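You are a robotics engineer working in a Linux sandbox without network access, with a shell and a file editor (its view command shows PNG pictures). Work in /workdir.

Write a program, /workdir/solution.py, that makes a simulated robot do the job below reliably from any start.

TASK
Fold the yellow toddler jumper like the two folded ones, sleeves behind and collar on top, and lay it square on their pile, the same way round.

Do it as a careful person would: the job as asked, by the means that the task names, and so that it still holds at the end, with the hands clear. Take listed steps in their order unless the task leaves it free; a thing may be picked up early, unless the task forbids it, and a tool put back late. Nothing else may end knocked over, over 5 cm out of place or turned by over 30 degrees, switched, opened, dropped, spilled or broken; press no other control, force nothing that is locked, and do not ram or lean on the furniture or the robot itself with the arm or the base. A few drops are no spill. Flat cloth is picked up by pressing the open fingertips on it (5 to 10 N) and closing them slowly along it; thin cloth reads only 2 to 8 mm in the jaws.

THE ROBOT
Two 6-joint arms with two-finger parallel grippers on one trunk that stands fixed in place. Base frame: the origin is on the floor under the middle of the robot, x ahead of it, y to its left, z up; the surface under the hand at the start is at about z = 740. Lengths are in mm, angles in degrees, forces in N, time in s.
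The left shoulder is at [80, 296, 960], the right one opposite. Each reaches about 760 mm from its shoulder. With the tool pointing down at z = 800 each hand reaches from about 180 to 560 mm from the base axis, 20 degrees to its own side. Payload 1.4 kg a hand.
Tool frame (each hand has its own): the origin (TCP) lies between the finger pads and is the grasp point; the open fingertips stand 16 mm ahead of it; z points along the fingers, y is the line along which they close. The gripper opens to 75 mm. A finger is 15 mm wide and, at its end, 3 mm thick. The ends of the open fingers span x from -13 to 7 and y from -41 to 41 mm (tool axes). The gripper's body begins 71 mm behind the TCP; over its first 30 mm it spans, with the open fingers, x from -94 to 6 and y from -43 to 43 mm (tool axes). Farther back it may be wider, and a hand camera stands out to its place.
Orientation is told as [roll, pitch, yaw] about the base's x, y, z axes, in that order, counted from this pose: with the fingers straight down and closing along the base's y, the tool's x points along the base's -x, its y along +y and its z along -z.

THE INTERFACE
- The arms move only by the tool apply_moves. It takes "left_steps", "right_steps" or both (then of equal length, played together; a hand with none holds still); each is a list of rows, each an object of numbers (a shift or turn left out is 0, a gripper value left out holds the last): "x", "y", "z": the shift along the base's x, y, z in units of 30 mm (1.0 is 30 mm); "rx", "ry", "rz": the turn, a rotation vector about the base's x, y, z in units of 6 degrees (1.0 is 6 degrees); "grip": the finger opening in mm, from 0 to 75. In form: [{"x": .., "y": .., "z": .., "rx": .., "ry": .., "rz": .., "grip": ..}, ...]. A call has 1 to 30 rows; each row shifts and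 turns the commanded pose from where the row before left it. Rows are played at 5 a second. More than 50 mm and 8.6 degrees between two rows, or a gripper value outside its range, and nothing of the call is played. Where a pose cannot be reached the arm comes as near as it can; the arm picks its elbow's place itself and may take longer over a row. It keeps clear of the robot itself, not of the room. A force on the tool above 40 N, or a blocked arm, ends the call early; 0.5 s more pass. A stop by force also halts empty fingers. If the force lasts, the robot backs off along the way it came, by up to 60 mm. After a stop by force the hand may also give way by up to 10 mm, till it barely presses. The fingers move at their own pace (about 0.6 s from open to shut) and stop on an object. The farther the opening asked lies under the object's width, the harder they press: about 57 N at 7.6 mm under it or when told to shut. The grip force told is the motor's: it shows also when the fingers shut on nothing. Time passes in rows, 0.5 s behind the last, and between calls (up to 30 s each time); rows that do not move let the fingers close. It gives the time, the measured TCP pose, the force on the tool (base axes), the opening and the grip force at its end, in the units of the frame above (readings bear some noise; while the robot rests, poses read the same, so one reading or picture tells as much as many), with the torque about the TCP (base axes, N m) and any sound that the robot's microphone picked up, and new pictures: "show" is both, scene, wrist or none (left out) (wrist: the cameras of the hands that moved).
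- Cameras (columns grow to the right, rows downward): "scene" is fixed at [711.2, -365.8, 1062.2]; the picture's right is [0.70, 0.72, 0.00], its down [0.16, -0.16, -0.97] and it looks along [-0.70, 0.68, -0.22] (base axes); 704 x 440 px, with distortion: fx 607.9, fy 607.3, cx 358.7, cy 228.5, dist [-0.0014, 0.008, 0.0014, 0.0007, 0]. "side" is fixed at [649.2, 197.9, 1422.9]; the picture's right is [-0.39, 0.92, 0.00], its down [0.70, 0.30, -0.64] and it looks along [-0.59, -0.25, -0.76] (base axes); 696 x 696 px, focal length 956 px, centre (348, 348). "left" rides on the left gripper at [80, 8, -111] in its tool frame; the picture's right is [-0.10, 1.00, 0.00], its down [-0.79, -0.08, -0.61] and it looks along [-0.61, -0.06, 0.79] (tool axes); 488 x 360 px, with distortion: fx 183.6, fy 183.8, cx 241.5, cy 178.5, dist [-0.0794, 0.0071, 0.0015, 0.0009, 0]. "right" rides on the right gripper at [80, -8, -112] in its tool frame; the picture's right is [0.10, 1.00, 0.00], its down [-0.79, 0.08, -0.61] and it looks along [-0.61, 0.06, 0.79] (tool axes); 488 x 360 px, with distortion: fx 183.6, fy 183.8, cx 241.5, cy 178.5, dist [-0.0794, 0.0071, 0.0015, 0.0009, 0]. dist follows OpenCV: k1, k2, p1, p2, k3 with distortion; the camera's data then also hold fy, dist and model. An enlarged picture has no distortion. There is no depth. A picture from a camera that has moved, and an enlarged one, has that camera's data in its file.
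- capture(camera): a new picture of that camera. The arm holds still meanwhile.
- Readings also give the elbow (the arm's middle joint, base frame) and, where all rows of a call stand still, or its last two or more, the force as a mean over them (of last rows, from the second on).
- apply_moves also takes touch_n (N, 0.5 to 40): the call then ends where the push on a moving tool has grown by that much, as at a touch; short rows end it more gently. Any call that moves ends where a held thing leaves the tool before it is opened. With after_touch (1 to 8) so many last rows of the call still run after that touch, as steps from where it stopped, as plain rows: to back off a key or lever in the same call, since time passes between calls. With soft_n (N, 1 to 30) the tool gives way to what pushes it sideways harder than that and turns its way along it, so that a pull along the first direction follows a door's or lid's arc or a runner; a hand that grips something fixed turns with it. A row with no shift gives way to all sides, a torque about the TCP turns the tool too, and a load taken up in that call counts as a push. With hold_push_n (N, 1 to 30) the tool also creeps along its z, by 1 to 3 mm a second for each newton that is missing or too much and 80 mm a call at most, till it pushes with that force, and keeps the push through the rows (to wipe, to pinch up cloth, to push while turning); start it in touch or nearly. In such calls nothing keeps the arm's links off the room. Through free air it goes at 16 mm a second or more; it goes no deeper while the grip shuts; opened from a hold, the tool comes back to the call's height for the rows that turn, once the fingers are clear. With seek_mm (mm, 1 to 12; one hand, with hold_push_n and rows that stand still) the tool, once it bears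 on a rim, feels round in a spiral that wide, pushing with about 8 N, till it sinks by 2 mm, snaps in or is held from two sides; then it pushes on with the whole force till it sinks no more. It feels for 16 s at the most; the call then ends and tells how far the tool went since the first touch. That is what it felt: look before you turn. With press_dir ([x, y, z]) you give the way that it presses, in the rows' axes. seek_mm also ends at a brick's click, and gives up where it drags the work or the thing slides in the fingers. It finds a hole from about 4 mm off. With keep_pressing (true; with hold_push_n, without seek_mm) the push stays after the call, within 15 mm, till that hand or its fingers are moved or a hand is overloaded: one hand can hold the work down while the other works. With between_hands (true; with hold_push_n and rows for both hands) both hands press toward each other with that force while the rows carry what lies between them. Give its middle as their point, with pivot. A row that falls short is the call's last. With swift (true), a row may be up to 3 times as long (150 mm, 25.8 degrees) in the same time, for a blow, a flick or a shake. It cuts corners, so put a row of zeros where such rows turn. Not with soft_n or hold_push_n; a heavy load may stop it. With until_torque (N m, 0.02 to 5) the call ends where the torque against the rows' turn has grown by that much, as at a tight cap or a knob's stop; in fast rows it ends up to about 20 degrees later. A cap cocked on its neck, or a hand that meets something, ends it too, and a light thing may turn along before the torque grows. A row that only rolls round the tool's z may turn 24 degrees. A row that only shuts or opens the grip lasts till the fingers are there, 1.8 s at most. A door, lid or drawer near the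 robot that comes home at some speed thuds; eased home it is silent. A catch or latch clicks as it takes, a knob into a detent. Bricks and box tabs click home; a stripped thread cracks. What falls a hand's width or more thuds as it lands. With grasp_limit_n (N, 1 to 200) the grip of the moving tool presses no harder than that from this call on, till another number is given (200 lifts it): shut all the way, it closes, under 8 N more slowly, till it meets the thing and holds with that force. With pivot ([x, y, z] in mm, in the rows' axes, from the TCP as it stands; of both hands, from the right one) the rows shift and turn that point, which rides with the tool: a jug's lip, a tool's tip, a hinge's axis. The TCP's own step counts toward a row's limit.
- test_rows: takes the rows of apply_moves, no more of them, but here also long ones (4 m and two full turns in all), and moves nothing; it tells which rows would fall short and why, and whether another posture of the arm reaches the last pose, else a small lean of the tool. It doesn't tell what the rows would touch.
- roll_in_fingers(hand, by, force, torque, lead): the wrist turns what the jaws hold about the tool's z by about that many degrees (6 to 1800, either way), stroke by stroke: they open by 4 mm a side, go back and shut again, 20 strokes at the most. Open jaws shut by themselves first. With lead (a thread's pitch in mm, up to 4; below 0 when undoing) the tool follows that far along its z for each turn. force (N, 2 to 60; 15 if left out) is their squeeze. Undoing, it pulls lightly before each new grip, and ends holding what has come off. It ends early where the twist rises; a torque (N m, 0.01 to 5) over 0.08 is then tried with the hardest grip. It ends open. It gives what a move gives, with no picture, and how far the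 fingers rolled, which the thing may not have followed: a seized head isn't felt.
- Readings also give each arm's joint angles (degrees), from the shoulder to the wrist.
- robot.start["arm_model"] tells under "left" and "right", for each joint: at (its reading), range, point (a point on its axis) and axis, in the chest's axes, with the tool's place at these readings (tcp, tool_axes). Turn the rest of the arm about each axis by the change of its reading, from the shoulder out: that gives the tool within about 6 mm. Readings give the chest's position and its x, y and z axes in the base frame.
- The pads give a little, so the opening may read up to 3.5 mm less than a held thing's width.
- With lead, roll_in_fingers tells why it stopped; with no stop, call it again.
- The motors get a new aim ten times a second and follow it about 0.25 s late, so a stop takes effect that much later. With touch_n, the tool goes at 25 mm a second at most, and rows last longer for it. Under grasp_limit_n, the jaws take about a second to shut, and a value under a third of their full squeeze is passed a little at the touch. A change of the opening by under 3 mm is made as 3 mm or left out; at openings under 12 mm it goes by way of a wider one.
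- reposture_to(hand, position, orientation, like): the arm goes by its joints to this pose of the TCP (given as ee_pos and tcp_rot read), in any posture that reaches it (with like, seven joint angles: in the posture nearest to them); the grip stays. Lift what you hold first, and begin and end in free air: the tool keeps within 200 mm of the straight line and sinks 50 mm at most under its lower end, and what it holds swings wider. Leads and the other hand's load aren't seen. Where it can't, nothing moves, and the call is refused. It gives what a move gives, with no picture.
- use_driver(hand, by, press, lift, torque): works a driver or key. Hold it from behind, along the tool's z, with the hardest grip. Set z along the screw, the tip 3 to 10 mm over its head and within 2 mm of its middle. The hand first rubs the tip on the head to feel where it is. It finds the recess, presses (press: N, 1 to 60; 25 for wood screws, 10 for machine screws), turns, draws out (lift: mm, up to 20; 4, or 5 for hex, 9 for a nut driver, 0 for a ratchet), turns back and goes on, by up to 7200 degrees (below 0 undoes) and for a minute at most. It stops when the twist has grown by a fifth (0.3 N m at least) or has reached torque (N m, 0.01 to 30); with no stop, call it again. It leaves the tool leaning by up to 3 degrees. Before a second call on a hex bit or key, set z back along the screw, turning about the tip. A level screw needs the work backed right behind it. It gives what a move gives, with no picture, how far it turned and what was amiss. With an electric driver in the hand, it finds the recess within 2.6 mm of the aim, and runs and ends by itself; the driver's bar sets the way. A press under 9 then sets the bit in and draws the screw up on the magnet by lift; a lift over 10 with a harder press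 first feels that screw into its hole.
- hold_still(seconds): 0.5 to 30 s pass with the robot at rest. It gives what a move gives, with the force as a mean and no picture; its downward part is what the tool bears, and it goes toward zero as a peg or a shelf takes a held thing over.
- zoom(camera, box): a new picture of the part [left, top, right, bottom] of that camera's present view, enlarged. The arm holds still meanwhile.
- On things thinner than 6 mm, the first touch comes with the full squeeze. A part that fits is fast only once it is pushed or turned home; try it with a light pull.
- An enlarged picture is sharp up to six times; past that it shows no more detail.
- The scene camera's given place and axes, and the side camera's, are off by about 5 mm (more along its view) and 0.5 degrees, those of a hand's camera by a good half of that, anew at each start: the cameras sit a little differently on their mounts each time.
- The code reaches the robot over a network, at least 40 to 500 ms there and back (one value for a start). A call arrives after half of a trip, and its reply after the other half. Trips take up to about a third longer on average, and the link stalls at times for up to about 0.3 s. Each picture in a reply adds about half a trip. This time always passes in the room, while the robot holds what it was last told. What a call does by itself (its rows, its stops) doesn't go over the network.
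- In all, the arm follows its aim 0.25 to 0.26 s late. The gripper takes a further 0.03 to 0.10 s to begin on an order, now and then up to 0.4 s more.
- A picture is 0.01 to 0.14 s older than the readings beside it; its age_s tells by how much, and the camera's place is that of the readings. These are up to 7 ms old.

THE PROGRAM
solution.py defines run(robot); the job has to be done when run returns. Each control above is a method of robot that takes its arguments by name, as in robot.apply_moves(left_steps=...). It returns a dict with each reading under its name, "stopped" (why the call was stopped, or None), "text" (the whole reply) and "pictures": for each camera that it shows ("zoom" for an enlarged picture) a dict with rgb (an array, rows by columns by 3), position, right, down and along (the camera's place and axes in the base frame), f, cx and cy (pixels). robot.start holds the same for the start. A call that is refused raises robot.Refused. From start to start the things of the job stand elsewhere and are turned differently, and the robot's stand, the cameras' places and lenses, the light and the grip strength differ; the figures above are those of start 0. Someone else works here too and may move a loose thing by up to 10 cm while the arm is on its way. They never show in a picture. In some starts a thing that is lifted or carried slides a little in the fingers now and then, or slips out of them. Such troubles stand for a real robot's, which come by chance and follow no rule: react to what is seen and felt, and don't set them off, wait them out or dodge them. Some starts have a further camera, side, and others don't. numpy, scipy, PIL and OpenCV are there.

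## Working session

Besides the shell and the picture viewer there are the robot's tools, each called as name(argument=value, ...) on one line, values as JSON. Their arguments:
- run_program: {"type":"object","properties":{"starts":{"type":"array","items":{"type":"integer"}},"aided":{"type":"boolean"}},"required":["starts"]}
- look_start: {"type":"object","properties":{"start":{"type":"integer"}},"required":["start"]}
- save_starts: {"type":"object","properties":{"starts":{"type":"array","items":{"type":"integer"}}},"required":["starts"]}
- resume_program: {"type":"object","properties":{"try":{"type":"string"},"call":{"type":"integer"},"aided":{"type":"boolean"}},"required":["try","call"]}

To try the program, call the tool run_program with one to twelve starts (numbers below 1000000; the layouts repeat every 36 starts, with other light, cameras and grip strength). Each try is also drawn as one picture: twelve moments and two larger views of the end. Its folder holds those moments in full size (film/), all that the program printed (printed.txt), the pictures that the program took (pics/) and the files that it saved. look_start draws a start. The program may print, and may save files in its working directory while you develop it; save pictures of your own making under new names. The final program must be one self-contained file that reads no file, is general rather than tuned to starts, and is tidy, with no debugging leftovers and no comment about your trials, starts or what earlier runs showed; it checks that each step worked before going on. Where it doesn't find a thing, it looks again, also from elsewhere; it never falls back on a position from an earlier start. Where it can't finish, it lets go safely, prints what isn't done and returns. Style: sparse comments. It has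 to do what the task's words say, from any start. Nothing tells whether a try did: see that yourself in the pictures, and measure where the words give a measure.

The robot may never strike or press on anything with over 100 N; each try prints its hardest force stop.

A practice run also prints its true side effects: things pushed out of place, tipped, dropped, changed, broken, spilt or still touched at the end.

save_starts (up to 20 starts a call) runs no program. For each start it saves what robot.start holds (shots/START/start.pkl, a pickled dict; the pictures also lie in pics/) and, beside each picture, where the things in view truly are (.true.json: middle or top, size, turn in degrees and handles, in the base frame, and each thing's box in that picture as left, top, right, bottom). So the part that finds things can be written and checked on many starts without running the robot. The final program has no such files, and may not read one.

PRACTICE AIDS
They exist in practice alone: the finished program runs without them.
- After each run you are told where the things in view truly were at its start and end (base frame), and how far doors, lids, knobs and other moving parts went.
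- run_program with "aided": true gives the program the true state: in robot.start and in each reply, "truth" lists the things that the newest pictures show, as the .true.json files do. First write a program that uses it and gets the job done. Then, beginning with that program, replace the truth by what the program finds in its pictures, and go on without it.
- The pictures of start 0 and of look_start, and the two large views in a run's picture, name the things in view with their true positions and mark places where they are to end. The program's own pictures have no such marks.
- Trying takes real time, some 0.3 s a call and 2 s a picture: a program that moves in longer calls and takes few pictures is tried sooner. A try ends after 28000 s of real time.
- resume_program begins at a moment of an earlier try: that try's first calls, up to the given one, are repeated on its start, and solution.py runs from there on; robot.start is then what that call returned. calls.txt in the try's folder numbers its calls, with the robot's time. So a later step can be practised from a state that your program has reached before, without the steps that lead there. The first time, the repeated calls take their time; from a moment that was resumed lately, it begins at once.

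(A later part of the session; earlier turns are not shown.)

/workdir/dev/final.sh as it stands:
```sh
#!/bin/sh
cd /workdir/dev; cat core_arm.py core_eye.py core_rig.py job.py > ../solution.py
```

```bash
cd /workdir/dev; cat core_arm.py core_eye.py core_rig.py
```

```text
"""Folds the yellow jumper like those on the pile and lays it on them.

The sleeves are turned in, the jumper is turned onto its face, its sides are folded onto its back and its
upper half is laid over the lower one. The hand cameras map it after each step. Lengths are in mm.
"""
from contextlib import suppress

import numpy as np
import cv2
from scipy import ndimage
from scipy.optimize import least_squares
from scipy.spatial import cKDTree
from scipy.spatial.transform import Rotation

SIDE = {'left': 1, 'right': -1}
X, Y, Z = np.eye(3)
TIP = np.array([-3.0, 0.0, 16.0])                      # middle of the fingertips, tool frame
STIFFNESS = np.array([80, 80, 80, 10, 10, 10]) * 1e3   # joints, N mm per radian


def vec(*a):
    return np.array(a, float)


def unit(v):
    return v / np.linalg.norm(v)


def expm(v):
    return cv2.Rodrigues(np.asarray(v, float))[0]


def logm(R):
    return Rotation.from_matrix(R).as_rotvec()


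def turn(axis, degrees):
    return expm(np.radians(degrees) * unit(np.asarray(axis, float)))


def rpy(roll, pitch, yaw):
    return turn(Z, yaw) @ turn(Y, pitch) @ turn(X, roll) @ np.diag([-1.0, 1.0, -1.0])


class Arm:
    """Kinematics of one arm. A pose is (place of the fingertips, tool axes)."""
    JOINTS = [0, 1, 3, 4, 5, 6]

    def __init__(self, model, chest):
        pick = lambda key: np.array(model[key], float)[self.JOINTS]
        self.q0, self.limits = np.radians(pick('at')), np.radians(pick('range'))
        self.points = pick('point') + chest
        self.axes = np.array([unit(a) for a in pick('axis')])
        u, _, v = np.linalg.svd(np.array(model['tool_axes']).T)
        self.R0 = u @ v
        self.tip0 = np.array(model['tcp']) + chest + self.R0 @ TIP
        base, shoulder, elbow, bend, swing, roll = self.points
        wrist = roll + self.axes[5] * ((swing - roll) @ self.axes[5])
        self.wrist = self.R0.T @ (wrist - self.tip0)
        self.shoulder = complex(np.hypot(*(shoulder - base)[:2]), (shoulder - base)[2])
        self.links = np.linalg.norm([elbow - shoulder, bend - elbow, wrist - bend], axis=1)
        self.errors = np.zeros(15)    # of the joints, of the camera's place and axes, and of the arm's place
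        self.angles0 = self.angles(self.tip0, self.R0)
        self.signs = np.sign(self.angles(*self.forward(self.q0 + 0.01)[:2]) - self.angles0)

    def forward(self, q):
        """Pose at these joint angles, with each joint's place and axis."""
        R, t, points, axes = np.eye(3), np.zeros(3), [], []
        for p, a, dq in zip(self.points, self.axes, q - self.q0):
            points.append(R @ p + t)
            axes.append(R @ a)
            E = expm(a * dq)
            R, t = R @ E, R @ (p - E @ p) + t
        return R @ self.tip0 + t, R @ self.R0, np.array(points), np.array(axes)

    def angles(self, tip, R):
        d = tip + R @ self.wrist - self.points[0]
        out = unit(vec(d[0], d[1], 0))
        rise = np.arctan2(R[2, 2], R[:, 2] @ out)
        a, b, c = self.links
        span = complex(d @ out, d[2]) - c * np.exp(1j * rise) - self.shoulder
        cos = (abs(span) ** 2 - a * a - b * b) / (2 * a * b)
        if abs(cos) > 1:
            return None
        elbow = np.arccos(cos)
        upper = np.angle(span) + np.arctan2(b * np.sin(elbow), a + b * cos)
        normal = np.cos(rise) * Z - np.sin(rise) * out
        return vec(np.arctan2(d[1], d[0]), upper, elbow, upper - elbow - rise,
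                   np.arcsin(R[:, 2] @ vec(-out[1], out[0], 0)), np.arctan2(R[:, 1] @ normal, -R[:, 0] @ normal))

    def inverse(self, tip, R):
        """Joint angles for a pose, or None if it lies too far off."""
        angles = self.angles(tip, R)
        return None if angles is None else self.q0 + self.signs * (angles - self.angles0)

    def reaches(self, tip, R):
        out = unit((tip - self.points[0]) * (1, 1, 0))
        low, high = self.limits.T + self.errors[:6]
        return all(q is not None and ((q > low + 0.06) & (q < high - 0.06)).all()
                   for q in (self.inverse(tip - self.errors[12:] + k * out, R) for k in (0, 8)))

    def leaned(self, tip, R, axis=None):
        """The tool axes nearest to R, leaning away from the arm's base, that reach the tip."""
        if axis is None:
            axis = np.cross((tip - self.points[0]) * (1, 1, 0), Z)
        for degrees in range(80):
            lean = turn(axis, degrees) @ R
            if self.reaches(tip, lean):
                return lean
        raise Failed('a place is out of reach')

    def asked(self, tip, R):
        """The pose to ask for so that the hand truly comes to the one given."""
        q = self.inverse(tip - self.errors[12:], R)
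        return (tip, R) if q is None else self.forward(q - self.errors[:6])[:2]

    def pressing(self, tip, R, force, offset=0):
        """The pose to ask for so that the soft joints press down with this force, that far off the tip."""
        q = self.inverse(tip, R)
        if q is None:
            raise Failed('a place is out of reach')
        _, _, points, axes = self.forward(q)
        return self.forward(q - force * np.cross(axes, tip + offset - points)[:, 2] / STIFFNESS)[:2]

    def rows_between(self, a, b):
        """How many rows a step needs; a nearly straight elbow has to bend slowly."""
        elbows = np.degrees([q[2] for q in (self.angles(*a), self.angles(*b)) if q is not None] or [0])
        return int(max(apart(tcp(a), tcp(b), 48, 8.4), np.ptp(elbows) / 5 * (elbows.min() < 50))) + 1


class Failed(Exception):
    pass


TABLE = 740.0
CELL = 2.0
GRID = np.stack(np.meshgrid(np.arange(90, 820, CELL), np.arange(-820, 600, CELL), indexing='ij'), -1)
GRIPPER = np.array([(245, 141), (230, 141), (179, 224), (177, 245), (122, 259), (122, 312), (162, 337), (162, 360),
                    (323, 360), (338, 300), (338, 237), (303, 237), (295, 214)])    # in the right hand's picture
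# Half the outline of the spread jumper: distance from the collar's top, distance from the middle line.
OUTLINE = np.array([(7, 0), (3, 26), (-5, 49), (8, 64), (21, 98), (40, 146), (50, 168), (65, 194), (87, 225),
                    (103, 245), (148, 288), (196, 334), (254, 385), (290, 354), (257, 297), (200, 211), (162, 152),
                    (248, 152), (309, 141), (333, 136), (373, 132), (373, 0)], float)
RIM = np.vstack([np.linspace(a, b, int(np.linalg.norm(b - a)), endpoint=False) for a, b in zip(OUTLINE, OUTLINE[1:])])
RIM_OUT = np.gradient(RIM, axis=0)[:, ::-1] * (-1, 1)
RIM_OUT /= np.linalg.norm(RIM_OUT, axis=1)[:, None]
RIM_TREE = cKDTree(RIM)
ERROR_SIZES = np.r_[np.radians([1, 2.5, 3, 4, 3, 3]), [3] * 3, np.radians([0.35] * 3), 8, 8, 1]
CAMERA_SAG = np.r_[np.zeros(8), -2, 0, np.radians(-0.5), np.zeros(4)]


class Lie:
    """A frame on the table: s runs along the heading, w across it to the robot's left."""

    def __init__(self, x, y, heading):
        self.numbers, self.origin = vec(x, y, heading), vec(x, y)
        c, s = np.cos(np.radians(heading)), np.sin(np.radians(heading))
        self.axes = np.array([(c, s), np.sign(c) * vec(-s, c)])
        self.heading, self.yaw = heading, (heading + 90) % 180 - 90
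        self.lean = -np.r_[self.axes[1], 0]    # turning about this takes a hand's body toward the robot

    def at(self, s, w, height=0.0):
        return np.r_[self.origin + vec(s, w) @ self.axes, TABLE + height]

    def slant(self, side):
        """Like lean, but the hand's body also goes a little to the left (1) or right (-1)."""
        return self.lean - 0.5 * side * np.r_[self.axes[0], 0]

    def own(self, points):
        return (points[..., :2] - self.origin) @ self.axes.T

    def beyond(self, points):
        """How far points lie outside the outline of a jumper spread out in this frame."""
        own = self.own(points)
        own[..., 1] = abs(own[..., 1])
        distance, i = RIM_TREE.query(own)
        across = ((own - RIM[i]) * RIM_OUT[i]).sum(-1)
        return np.where(distance < 3, across, distance * np.sign(across))


BASE = Lie(0, 0, 0)


class View:
    """A hand camera's picture, sorted into the yellow jumper, the pink pile and the rest."""

    def __init__(self, state, hand, arm, white):
        picture = state['pictures'][hand]
        self.arm, self.place = arm, np.array(picture['position'], float)
        u, _, v = np.linalg.svd(np.c_[picture['right'], picture['down'], picture['along']])
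        self.axes = u @ v
        self.lens = np.array([[picture['f'], 0, picture['cx']], [0, picture['fy'], picture['cy']], [0, 0, 1]])
        self.dist = np.array(picture['dist'], float)
        _, self.tool, points, axes = arm.forward(np.radians(state[hand + '_joint angles'])[arm.JOINTS])
        self.shifts, self.turns = np.cross(axes, self.place - points).T, axes.T

        rgb = cv2.GaussianBlur(picture['rgb'].astype(np.float32), (0, 0), 0.9)
        corners = GRIPPER if hand == 'right' else GRIPPER * (-1, 1) + (478, 0)
        free = cv2.fillPoly(np.ones(rgb.shape[:2], np.uint8), [corners.astype(np.int32)], 0) > 0
        if hand not in white:
            colours = rgb[free]
            blue = colours[:, 2] / (colours.sum(1) + 30)
            white[hand] = np.median(colours[blue >= np.median(blue)], axis=0)
        r, g, b = np.moveaxis(rgb / white[hand], -1, 0)
        warm = 0.6 * r + 0.4 * g
        yellow = (warm - b) / (warm + b + 0.08) > 0.19
        pink = ((r - g) / (r + g + 0.08) > 0.06) & ~ndimage.binary_dilation(yellow, iterations=2)
        self.tints = {'jumper': warm - b, 'pile': r - g}
        self.masks = {'jumper': self.solid(yellow & free), 'pile': self.solid(pink & free)}
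        self.known = free & (self.masks['jumper'] | self.masks['pile'] | (warm > 0.42))
        self.clear = ndimage.binary_erosion(free & (self.known | ndimage.binary_dilation(yellow | pink, iterations=3)), iterations=5)

    @staticmethod
    def solid(mask):
        """The mask without specks and without the holes that a print leaves."""
        for value, size in ((True, 150), (False, 2500)):
            labels, _ = ndimage.label(mask == value)
            mask = mask ^ ((labels > 0) & (np.bincount(labels.ravel())[labels] < size))
        return mask

    def camera(self, errors):
        place = self.place + self.shifts @ errors[:6] + self.tool @ errors[6:9] + errors[12:]
        return place, expm(self.turns @ errors[:6] + self.tool @ errors[9:12]) @ self.axes

    def edge_rays(self, kind):
        """Rays, in the camera's axes, through the places where the thing's tint has faded by half."""
        mask = self.masks[kind]
        pixels = np.random.default_rng(0).permutation(np.argwhere(mask & ~ndimage.binary_erosion(mask) & self.clear))[::4]
        if not len(pixels):
            return np.zeros((0, 3))
        slope = np.dstack(np.gradient(ndimage.gaussian_filter(mask.astype(float), 2)))[tuple(pixels.T)]
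        out = -slope / (np.linalg.norm(slope, axis=1, keepdims=True) + 1e-9)
        across = pixels[:, None] + np.linspace(-3, 5, 17)[:, None] * out[:, None]
        tint = ndimage.map_coordinates(self.tints[kind], across.T, order=1, mode='nearest')
        inner, outer = tint[:2].mean(0), tint[-2:].mean(0)
        share = np.clip((tint - outer) / np.maximum(inner - outer, 1e-3), 0, 1).mean(0)
        pixels = pixels + (8.5 * share - 3.25)[:, None] * out
        flat = cv2.undistortPointsIter(pixels[:, None, ::-1].copy(), self.lens, self.dist, None, None, (3, 30, 1e-6))[:, 0]
        rays = np.c_[flat, np.ones(len(flat))]
        return rays[(rays @ self.axes[2]) / np.linalg.norm(rays, axis=1) < -0.45]

    def on_plane(self, rays, height, errors):
        place, axes = self.camera(errors)
        rays = rays @ axes.T
        return (place + rays * (TABLE + height - place[2]) / rays[:, 2:])[:, :2]

    def sample(self, image, z):
        """The image as seen on the grid at this height, and how steeply each cell is seen."""
        place, axes = self.camera(self.arm.errors)
        rays = np.dstack([GRID - place[:2], np.full(GRID.shape[:2], z - place[2])])
        local = rays @ axes
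        flat = local[..., :2] / np.maximum(local[..., 2:], 1)
        r2 = (flat ** 2).sum(-1, keepdims=True)
        pixels = flat * (1 + self.dist[0] * r2 + self.dist[1] * r2 ** 2) * np.diag(self.lens)[:2] + self.lens[:2, 2]
        seen = cv2.remap(image.astype(np.float32), pixels.astype(np.float32), None, cv2.INTER_LINEAR)
        return seen, (r2[..., 0] < 4) * -rays[..., 2] / np.linalg.norm(rays, axis=-1)


def top_view(views, kind, height):
    """The cells of the grid that the thing covers, each judged mostly by the views from right above it."""
    votes = np.zeros(GRID.shape[:2] + (2,))
    for view in views:
        seen, steep = view.sample(np.dstack([view.masks[kind], view.known]), TABLE + height)
        votes += seen * (steep > 0.3)[..., None] * steep[..., None] ** 10
    labels, count = ndimage.label(ndimage.binary_opening(votes[..., 0] > 0.5 * votes[..., 1] + 1e-9))
    if not count:
        return labels > 0
    return ndimage.binary_fill_holes(labels == 1 + np.bincount(labels.ravel())[1:].argmax())


def area(mask):
    return mask.sum() * CELL ** 2


def rim_of(mask):
    return GRID[mask & ~ndimage.binary_erosion(mask)]


def softened(misses, scale):
    return np.sign(misses) * np.sqrt(np.log1p((misses / scale) ** 2))


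def fit_lie(points, lie, scales=(25, 8, 3)):
    for scale in scales:
        lie = Lie(*least_squares(lambda p: softened(Lie(*p).beyond(points), scale), lie.numbers,
                                 x_scale=(1, 1, 0.3), max_nfev=25).x)
    return lie


def calibrate(views, lie, arms):
    """Finds the arms' and cameras' errors from views of the spread jumper, whose outline is known."""
    rays = [view.edge_rays('jumper') for view in views]
    errors_of = lambda p: dict(zip(arms, p[3:].reshape(len(arms), -1) * ERROR_SIZES + CAMERA_SAG))

    def misses(p):
        errors = errors_of(p)
        return Lie(*p[:3]).beyond(np.vstack([v.on_plane(r, 4, errors[v.arm]) for v, r in zip(views, rays)]))

    def cost(p, scale):
        tips = [arm.forward(arm.q0 + errors[:6])[0] - arm.tip0 for arm, errors in errors_of(p).items()]
        return np.r_[0.5 * softened(misses(p), scale), p[3:], np.ravel(tips) / 4]

    p = np.r_[lie.numbers, np.zeros(len(ERROR_SIZES) * len(arms))]
    for scale in (25, 10, 4, 2):
        p = least_squares(cost, p, args=(scale,), max_nfev=10).x
    for arm, errors in errors_of(p).items():
        arm.errors = errors
    # A shift of both arms alike does not show in the pictures, so the readings settle it.
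    common = np.mean([arm.asked(vec(300, 0, TABLE), rpy(0, 0, 0))[0][0] - 300 for arm in arms])
    for arm in arms:
        arm.errors[12] += common
    return Lie(*p[:3] + (common, 0, 0)), np.median(abs(misses(p)))


def edge_points(views, kind, height):
    return np.vstack([np.zeros((0, 2))] + [v.on_plane(v.edge_rays(kind), height, v.arm.errors) for v in views])


def fit_body(mask, heading):
    """The jumper's frame from its shoulders and its hem, and how badly they fit."""
    rough, rim = Lie(0, 0, heading), rim_of(mask)
    top, hem = np.percentile(rough.own(GRID[mask])[:, 0], (0.1, 99.5))
    s, w = rough.own(rim).T

    def misses(p):
        own = Lie(*p[:3]).own(rim[(s < top + 32) | (s > hem - 25)])
        own[:, 0] -= (p[3] - 373) * (own[:, 0] > 200)
        return BASE.beyond(own)
    p = np.r_[rough.at(top + 2, w[s < top + 20].mean())[:2], heading, hem - top]
    for scale in (8, 3):
        p = least_squares(lambda p: softened(misses(p), scale), p, x_scale=(1, 1, 0.3, 1), max_nfev=25).x
    return Lie(*p[:3]), max(np.median(abs(misses(p))), abs(p[3] - 365) / 8)


class Box:
    """The rectangle that fits a patch of the grid best."""

    def __init__(self, mask):
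        points, rim = GRID[mask], rim_of(mask)
        corners = cv2.boxPoints(cv2.minAreaRect(points.astype(np.float32)))
        dx, dy = corners[1] - corners[0]
        yaw = (np.degrees(np.arctan2(dy, dx)) + 45) % 90 - 45
        first = np.r_[points.mean(0), yaw, 3.46 * Lie(0, 0, yaw).own(points).std(0)]
        p = least_squares(lambda p: softened(self.place(p).beyond(rim), 3), first).x
        self.place(p + (0, 0, 0, CELL, CELL))
        self.sticks_out = self.beyond(rim).max()

    def place(self, numbers):
        self.centre, self.size = Lie(*numbers[:3]), numbers[3:]
        return self

    def beyond(self, points):
        return np.max(abs(self.centre.own(points)) - self.size / 2, axis=1)


def pile_in(views):
    """The pile's rectangle, if these views show the whole of it."""
    mask = top_view(views, 'pile', 40)
    box = Box(mask) if area(mask) > 15000 else None
    return box if box and abs(box.size - 172).max() < 18 else None


def collar_offset(mask):
    """How far to the left of the middle the folded jumper's collar lies; 0 if its two tips do not show."""
    own, across = Box(mask).centre.own(GRID[mask]), np.arange(-80, 81)
    far = np.array([own[abs(own[:, 1] - w) < 2, 0].max(initial=0) for w in across])
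    peaks = ndimage.maximum_filter1d(far - ndimage.grey_opening(far, 25, mode='nearest'), 3)
    height, middle = max((min(peaks[i - half], peaks[i + half]), across[i]) for i in range(55, 106) for half in range(35, 46))
    shoulders = own[own[:, 0] > 20, 1]
    return middle - 3 - (shoulders.min() + shoulders.max()) / 2 if height > 3.5 else 0




class Stopped(Failed):
    pass


class Dropped(Stopped):
    pass


def between(a, b, k):
    return a[0] + k * (b[0] - a[0]), expm(k * logm(b[1] @ a[1].T)) @ a[1]


def apart(a, b, step, degrees):
    return max(np.linalg.norm(b[0] - a[0]) / step, np.degrees(np.linalg.norm(logm(b[1] @ a[1].T))) / degrees)


def tcp(pose):
    return pose[0] - pose[1] @ TIP, pose[1]


def row_between(a, b, count=1):
    (p, R), (p1, R1) = tcp(a), tcp(b)
    step = np.r_[(p1 - p) / 30, np.degrees(logm(R1 @ R.T)) / 6] / count
    return dict(zip(('x', 'y', 'z', 'rx', 'ry', 'rz'), map(float, step)))


class Rig:
    """Turns fingertip paths into rows and keeps track of what has been commanded."""

    def __init__(self, robot):
        self.robot, self.state, self.white = robot, robot.start, {}
        chest = np.array(robot.start['chest position'], float)
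        self.arms = {h: Arm(robot.start['arm_model'][h], chest) for h in SIDE}
        self.aim, self.sent, self.trust = {}, {}, {}
        self.resync(SIDE, 100)

    def reading(self, hand):
        R = rpy(*self.state[hand + '_tcp_rot'])
        return np.array(self.state[hand + '_ee_pos'], float) + R @ TIP, R

    def pose(self, hand):
        read = self.reading(hand)
        return between(self.arms[hand].asked(*read), read, 2)

    def resync(self, hands, trust=1):
        """Takes the readings for the commanded poses; trust is how many later readings they are worth."""
        for h in hands:
            self.aim[h], self.sent[h], self.trust[h] = self.pose(h), self.reading(h), trust

    def holds(self, hand):
        return 0.8 < self.state[hand + '_grip_width'] < 25

    def leaned(self, poses, lean):
        return {h: (p, self.arms[h].leaned(p, R, lean)) for h, (p, R) in poses.items()}

    def possible(self, hand, pose, opening):
        row = dict(row_between(self.sent[hand], self.arms[hand].asked(*pose)), grip=float(opening))
        return 'hand would fall short' not in self.robot.test_rows(**{hand + '_steps': [row]})['text']

    def play(self, frames, show=False, retries=2):
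        """Plays frames of ({hand: pose}, opening or None), a row each unless that is too long."""
        rows, owners = {h: [] for h in frames[0][0]}, []
        for n, (poses, grip) in enumerate(frames):
            asked = {h: self.arms[h].asked(*poses[h]) for h in rows}
            count = max(self.arms[h].rows_between(self.sent[h], asked[h]) for h in rows)
            owners += [n] * count
            for h in rows:
                row = row_between(self.sent[h], asked[h], count)
                rows[h] += [row if grip is None else dict(row, grip=float(grip))] * count
                self.aim[h], self.sent[h] = poses[h], asked[h]
        for i in range(0, len(owners), 30):
            options = {h + '_steps': r[i:i + 30] for h, r in rows.items()}
            if show and i + 30 >= len(owners):
                options['show'] = 'wrist'
            try:
                self.state = self.robot.apply_moves(**options)
                why = self.state['stopped'] or 'out of reach' * ('out of reach' in self.state['text'])
            except self.robot.Refused as refusal:
                self.state, why = self.robot.hold_still(seconds=0.5), f'blocked: {refusal}'
            if why:
                self.resync(rows)
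                if 'blocked' not in why or not retries:
                    raise (Dropped if 'left the tool' in why else Stopped)(why)
                nearest = min(owners[i:i + 30], key=lambda n: max(apart(self.aim[h], frames[n][0][h], 6, 1) for h in rows))
                return self.play(frames[nearest:], show, retries - 1)

    def move(self, *stations, step=45, grip=None, show=False, lean=None, rest=0):
        """Leads the hands through stations of {hand: pose}, leaning them where the reach needs it."""
        frames, last = [], self.aim
        for poses in stations:
            count = int(max(apart(last[h], poses[h], step, 7.5) for h in poses)) + 1
            for i in range(1, count + 1):
                frames.append((self.leaned({h: between(last[h], poses[h], i / count) for h in poses}, lean), grip))
            last = poses
        self.play(frames + frames[-1:] * rest, show)

    def look(self, *stations, grip=0, lean=None):
        views = []
        for poses in stations:
            with suppress(Stopped):
                self.move(poses, grip=grip, show=True, lean=lean, rest=2)
                for h in poses:
                    views.append(View(self.state, h, self.arms[h], self.white))
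                    self.trust[h] += 1
                    self.sent[h] = between(self.sent[h], self.reading(h), 1 / self.trust[h])
        return views

    def pressed(self, spots, force, lift=0, sway=0):
        """The poses that press the fingertips on {hand: pose} with this force."""
        poses = {}
        for h, (p, R) in spots.items():
            lowest = min((R @ vec(x, 0, 0))[2] for x in (-6, 8))
            poses[h] = self.arms[h].pressing(p + (lift - lowest) * Z + sway * R[:, 1], R, force)
        return poses

    def press(self, spots, opening, force, lean):
        self.move(raised(spots, 30), grip=opening, lean=lean)
        ramp = ((16, 0), (9, 0), (5, 0), (2, 0), (0, 0.08), (0, 0.22), (0, 0.4), (0, 0.65), (0, 1))
        self.play([(self.pressed(spots, share * force, lift), opening) for lift, share in ramp])

    def unpress(self, spots, force):
        with suppress(Dropped):
            self.play([(self.pressed(spots, share * force, lift), 0) for lift, share in ((0, 0.5), (0, 0), (8, 0), (18, 0))])

    def pinch(self, spots, opening, force, lean):
        """Presses the open fingertips on the cloth, closes them slowly and lifts a little."""
        self.press(spots, opening, force, lean)
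        with suppress(Dropped):
            closing = [*np.linspace(opening, 13, 6)[1:], 0, 0, 0, 0]
            self.play([(self.pressed(spots, force, 0, (-1) ** i), w) for i, w in enumerate(closing)])
        self.unpress(spots, force)
        return all(self.holds(h) for h in spots)

    def stroke(self, way, force, lean):
        """Draws the shut fingertips along a way of {hand: pose}, so that the cloth under them slides with them."""
        self.press(way[0], 0, force, lean)
        self.play([(self.pressed(spots, force), 0) for spots in way[1:]])
        self.unpress(way[-1], force)
        self.move(raised(way[-1], 70), lean=lean)

    def let_go(self, hands, opening, away):
        """Opens the fingers and draws back; the y of away counts toward each hand's own side."""
        self.play([({h: self.aim[h] for h in hands}, opening)] * 2)
        self.move({h: (self.aim[h][0] + away * (1, SIDE[h], 1), self.aim[h][1]) for h in hands}, step=30)

    def rise(self, hand, height, opening):
        """Lifts a hand to this height, slanting away from its shoulder if the robot's body is in the way."""
        for outward in (0, 20, 45):
            p, R = self.aim[hand]
            top, out = p + max(TABLE + height - p[2], 0) * Z, unit((p - self.arms[hand].points[0]) * (1, 1, 0))
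            if outward > 20 or self.possible(hand, (top + (outward - 8) * out, R), opening):
                with suppress(Failed):
                    return self.move({hand: (top + outward * out, R)}, step=15, grip=opening)

    def set_down(self):
        """Lowers what the hands hold, opens them and lifts them clear."""
        low = TABLE + 90
        holding = [h for h in SIDE if self.holds(h) and self.aim[h][0][2] > low]
        with suppress(Failed):
            if holding:
                self.move({h: (np.r_[self.aim[h][0][:2], low], self.aim[h][1]) for h in holding}, step=25)
        with suppress(Failed):
            self.play([(dict(self.aim), 36)] * 2)
        for h in SIDE:
            self.rise(h, 140, 36)


def raised(poses, height):
    return {h: (p + height * Z, R) for h, (p, R) in poses.items()}


def pair(frame, s, w, height, pitch=0, yaw=0, tilt=0):
    """Mirrored poses of both hands; yaw takes their cameras outward, tilt takes their bodies away from the robot."""
    return {h: (frame.at(s, g * w, height), turn(Z, frame.yaw) @ turn(Y, tilt) @ rpy(0, pitch, -g * yaw))
            for h, g in SIDE.items()}
```

```bash
cd /workdir/dev; python3 - <<'E'
s=open('core_eye.py').read().rstrip('\n')+'\n'
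open('core_eye.py','w').write(s)
E
head -3 core_rig.py | cat -A | head; cat rs2.py; cat y1.py; ./final.sh; timeout 300 python3 fake.py 0 2>&1 | tail -5
```

```text
$
$
class Stopped(Failed):$
"""rs2.py EXPFILE 'python line' RUN... -> solution.py that resumes a final-build try after its last look"""
import sys,pickle,json
exp,line,runs=sys.argv[1],sys.argv[2],sys.argv[3:]
exec(open('t56.py').read().split("def one(run)")[0])
S=[]
for run in runs:
    st,gs=groups(run); last=[i for i,g in enumerate(gs) if 'survey' in g[0]]
    items=[x for g in gs[last[-2]+1:-1] if 'survey' not in g[0] for x in g[2] if list(x[0]['pictures'])==['right'] and x[0]['right_tip'][1]<-330][:2]
    V=views_of(st,items); p=pile_in(V); r,e=gs[-1][2][-1]
    white={}; arms={h:Arm(st['arm_model'][h],np.array(st['chest position'])) for h in SIDE}
    for h in SIDE: View(gs[0][2][0][0],h,arms[h],white)
    S.append(dict(run=run,model=st['arm_model'],chest=st['chest position'],errors=e,white=white,pile=[*p.centre.numbers,*p.size],tip=r['right_tip']))
txt=json.dumps(S,default=lambda a:np.asarray(a).tolist())
src=''.join(open(f).read() for f in ('core_arm.py','core_eye.py','core_rig.py','job.py'))+f'''
false, true, null = False, True, None
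STATES = {txt}
def resumed(robot):
    here = np.array(robot.start['right_ee_pos'])
    d = min(STATES, key=lambda d: np.linalg.norm(here - d['tip']))
    class Shim:
        start = dict(robot.start, arm_model=d['model'], **{{'chest position': d['chest']}})
        def __getattr__(self, name): return getattr(robot, name)
    job = Job(Shim())
    for h in SIDE: job.arms[h].errors = np.array(d['errors'][h]); job.white[h] = np.array(d['white'][h], np.float32)
    job.resync(SIDE)
    job.pile = Box.__new__(Box).place(np.array(d['pile']))
    print(d['run'])
    return job
{line}
'''+open(exp).read()
open('../solution.py','w').write(src)
from PIL import Image
SHOTS = []
def top(job, tag):
    pile = job.pile.centre
    stations = [{'right': (pile.at(*place), rpy(0, 0, yaw))} for *place, yaw in ((-10, 20, 250, 0), (50, 20, 220, -20))]
    views, raws = [], []
    for st in stations:
        views += job.look(st, grip=75); raws.append(job.state['pictures']['right']['rgb'])
    job.mask = top_view(views, 'jumper', PILE_TOP + 17)
    own = pile.own(GRID[job.mask])
    print(tag, 'out %.0f' % Box(job.mask).sticks_out, 's', own[:, 0].min().round(), own[:, 0].max().round(),
          'L', [int(own[abs(own[:, 0] - s) < 10, 1].max()) for s in range(-70, 71, 20)], 'R', [int(-own[abs(own[:, 0] - s) < 10, 1].min()) for s in range(-70, 71, 20)])
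    SHOTS.append(cv2.resize(raws[0][::-1, ::-1][190:360, 160:340].copy(), (450, 425), interpolation=cv2.INTER_CUBIC))
    a = np.hstack(SHOTS).astype(float)
    Image.fromarray(np.clip(a * 130 / a.mean(), 0, 255).astype(np.uint8)).save('seq.png')

def tuck(self, roll=12, force=4, depth=1, gap=10, goal=92, opening=70):
    pile = self.pile.centre
    own = pile.own(rim_of(self.mask))
    edge = abs(own[:, 1]).max()
    s, w = own[abs(own[:, 1]) > edge - 3].mean(0)
    side = np.sign(w)
    R = turn(Z, pile.yaw) @ turn(X, -side * roll) @ rpy(0, 0, 0)
    spots = self.leaned({'right': (pile.at(s - 4, side * (edge + gap - opening / 2), PILE_TOP + depth), R)}, pile.lean)
    shut = opening - 2 * (edge + gap - goal)
    print('tuck', round(s), round(w), 'shut', round(shut))
    self.move(raised(spots, 70), grip=opening, lean=pile.lean)
    self.press(spots, opening, force, pile.lean)
    with suppress(Dropped): self.play([(self.pressed(spots, force), o) for o in np.linspace(opening, max(shut, 20), 6)[1:]] , show=True)
    print(self.state['right_ee_pos'], self.state['right_grip_width'], self.state['right_ft_force'])
    with suppress(Dropped): self.play([(self.pressed(spots, share * force, lift), None) for lift, share in ((0, 0.5), (0, 0), (10, 0), (25, 0))])
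    self.rise('right', 160, None)

def drag(self, a, b, force=3, depth=8, yaw=0):
    pile = self.pile.centre
    R = turn(Z, pile.yaw) @ rpy(0, 0, yaw)
    way = [self.leaned({'right': (pile.at(*p, PILE_TOP + depth), R)}, pile.lean) for p in np.linspace(a, b, 7)]
    self.move(raised(way[0], 70), grip=0, lean=pile.lean)
    self.press(way[0], 0, force, pile.lean)
    print('drag', a, b, pile.own(self.pose('right')[0]).round(), self.pose('right')[0][2].round())
    with suppress(Dropped): self.play([(self.pressed(spots, force), 0) for spots in way[1:]], show=True)
    print('  to', pile.own(self.pose('right')[0]).round(), self.pose('right')[0][2].round(), self.state['right_ft_force'])
    self.unpress(way[-1], force)
    self.rise('right', 160, 0)

def run(robot):
    job = resumed(robot)
    top(job, 'before')
    for step in STEPS:
        eval(step)
        top(job, 'after')
Rig.possible = lambda self, hand, pose, opening, plain=Rig.possible: plain(self, hand, pose, opening or 40)
start 0
  hands close 73 ['apply_moves', 'play', 'move', 'turn_in', 'sides_in', 'until', 'fold_sides', 'run', '<module>'] [327. 286. 925.] [ 450. -118.  925.]
The fold measures 194 x 186 mm, and its edges lie within 10 mm of those of the pile.
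The jumper lies folded on the pile.
  time 231 calls 94
```

```bash
cd /workdir/dev; python3 rs2.py y1.py "STEPS=['print(job.is_even(11), collar_offset(job.mask), job.lies_square(), job.until(job.even_up, job.is_even, 2), collar_offset(job.mask), job.lies_square())']" 044_start548 044_start546; tail -c 600 ../solution.py
```

```text
(self.pose('right')[0]).round(), self.pose('right')[0][2].round())
    with suppress(Dropped): self.play([(self.pressed(spots, force), 0) for spots in way[1:]], show=True)
    print('  to', pile.own(self.pose('right')[0]).round(), self.pose('right')[0][2].round(), self.state['right_ft_force'])
    self.unpress(way[-1], force)
    self.rise('right', 160, 0)

def run(robot):
    job = resumed(robot)
    top(job, 'before')
    for step in STEPS:
        eval(step)
        top(job, 'after')
Rig.possible = lambda self, hand, pose, opening, plain=Rig.possible: plain(self, hand, pose, opening or 40)
```

resume_program(try="runs/044_start548", call=112)

```text
start 548: the program ran to its end; ended at 284 s after 34 calls; force stops 0; side effects: none; picture: runs/049_start548/film.png
truly, at the start (base frame, mm): yellow toddler jumper middle [413.0, 0.0, 742.0], its own corners (two of the hem, then the upper outer ends) [[312.0, 353.0, 746.0], [312.0, -353.0, 746.0], [555.0, -165.0, 741.0], [555.0, 164.0, 741.0]], the middle of its top edge [596.0, 0.0, 742.0], 100% lying open; folded toddler jumper middle [352.0, -504.0, 778.0], turned -89.0 degrees; folded toddler jumper middle [346.0, -497.0, 753.0], turned -91.0 degrees
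truly, at the end (base frame, mm): yellow toddler jumper middle [329.0, -508.0, 804.0], its own corners (two of the hem, then the upper outer ends) [[334.0, -440.0, 805.0], [354.0, -574.0, 799.0], [409.0, -553.0, 797.0], [395.0, -466.0, 798.0]], the middle of its top edge [436.0, -510.0, 793.0], 24% lying open; folded toddler jumper middle [351.0, -502.0, 778.0], turned -88.0 degrees; folded toddler jumper middle [345.0, -496.0, 753.0], turned -91.0 degrees; green muslin middle [408.0, -801.0, 758.0], its own corners [[396.0, -804.0, 741.0], [370.0, -882.0, 741.0], [476.0, -855.0, 741.0], [507.0, -723.0, 741.0]], 29% lying open
044_start548
before out 17 s -91.0 90.0 L [92, 90, 92, 93, 93, 93, 93, 92] R [89, 89, 92, 98, 102, 104, 108, 97]
The fold measures 185 x 207 mm, and its edges lie within 20 mm of those of the pile.
The fold measures 185 x 196 mm, and its edges lie within 12 mm of those of the pile.
False 13.936063906039173 True True 2.201242850609219 True
after out 7 s -91.0 92.0 L [90, 88, 86, 87, 87, 87, 87, 84] R [91, 91, 96, 98, 100, 102, 104, 99]
```

View /workdir/runs/049_start548/seq.png

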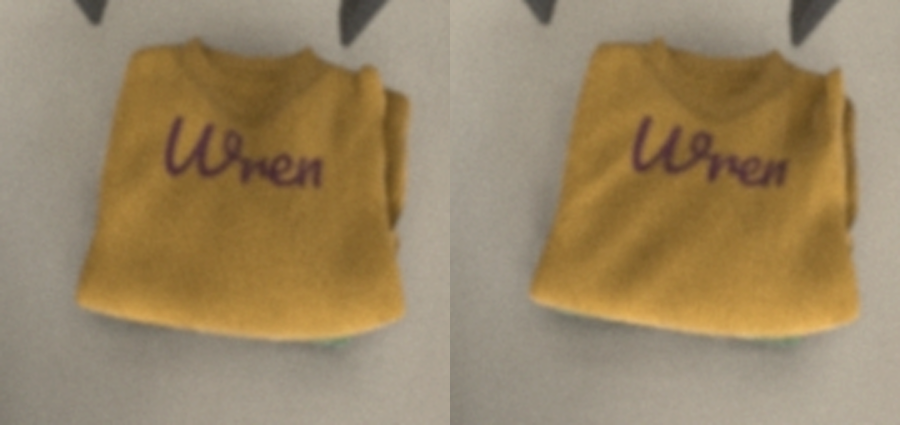

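View /workdir/runs/049_start548/film.png

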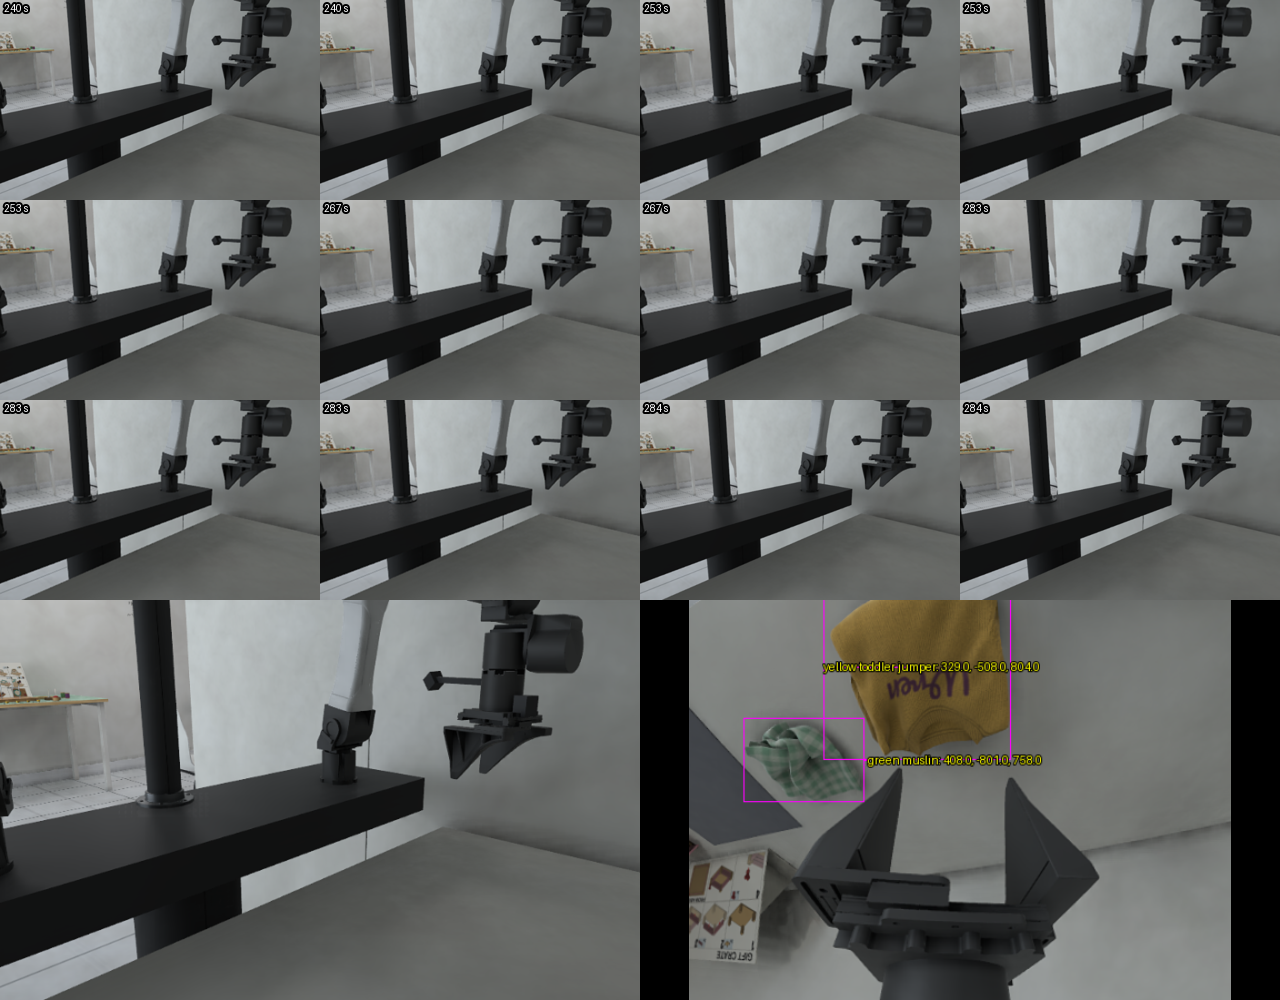

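```bash
cd /workdir/dev; python3 - <<'E'
s=open('core_arm.py').read()
old='''The sleeves are turned in, the jumper is turned onto its face, its sides are folded onto its back and its
upper half is laid over the lower one. The hand cameras map it after each step. Lengths are in mm.'''
new='''The sleeves are turned in, the jumper is turned onto its face, its sides are folded onto its back and its
upper half is laid over the lower one. Then it is carried by the fold to the pile, patted flat and evened up.
The hand cameras map it after each step. Lengths are in mm.'''
assert old in s
open('core_arm.py','w').write(s.replace(old,new))
E
./final.sh; cp ../solution.py sol_050.py; cp job.py job_050.py; cp core_eye.py core_eye_050.py; for i in 0 1; do timeout 300 python3 fake.py $i 2>&1 | tail -3; done; cmp ../solution.py sol_050.py; python3 -m pyflakes ../solution.py 2>&1 | head; grep -n "STATES\|open(" ../solution.py
```

```text
The fold measures 194 x 186 mm, and its edges lie within 10 mm of those of the pile.
The jumper lies folded on the pile.
  time 231 calls 94
The fold measures 192 x 186 mm, and its edges lie within 8 mm of those of the pile.
The jumper lies folded on the pile.
  time 233 calls 94
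python3.13: No module named pyflakes
```

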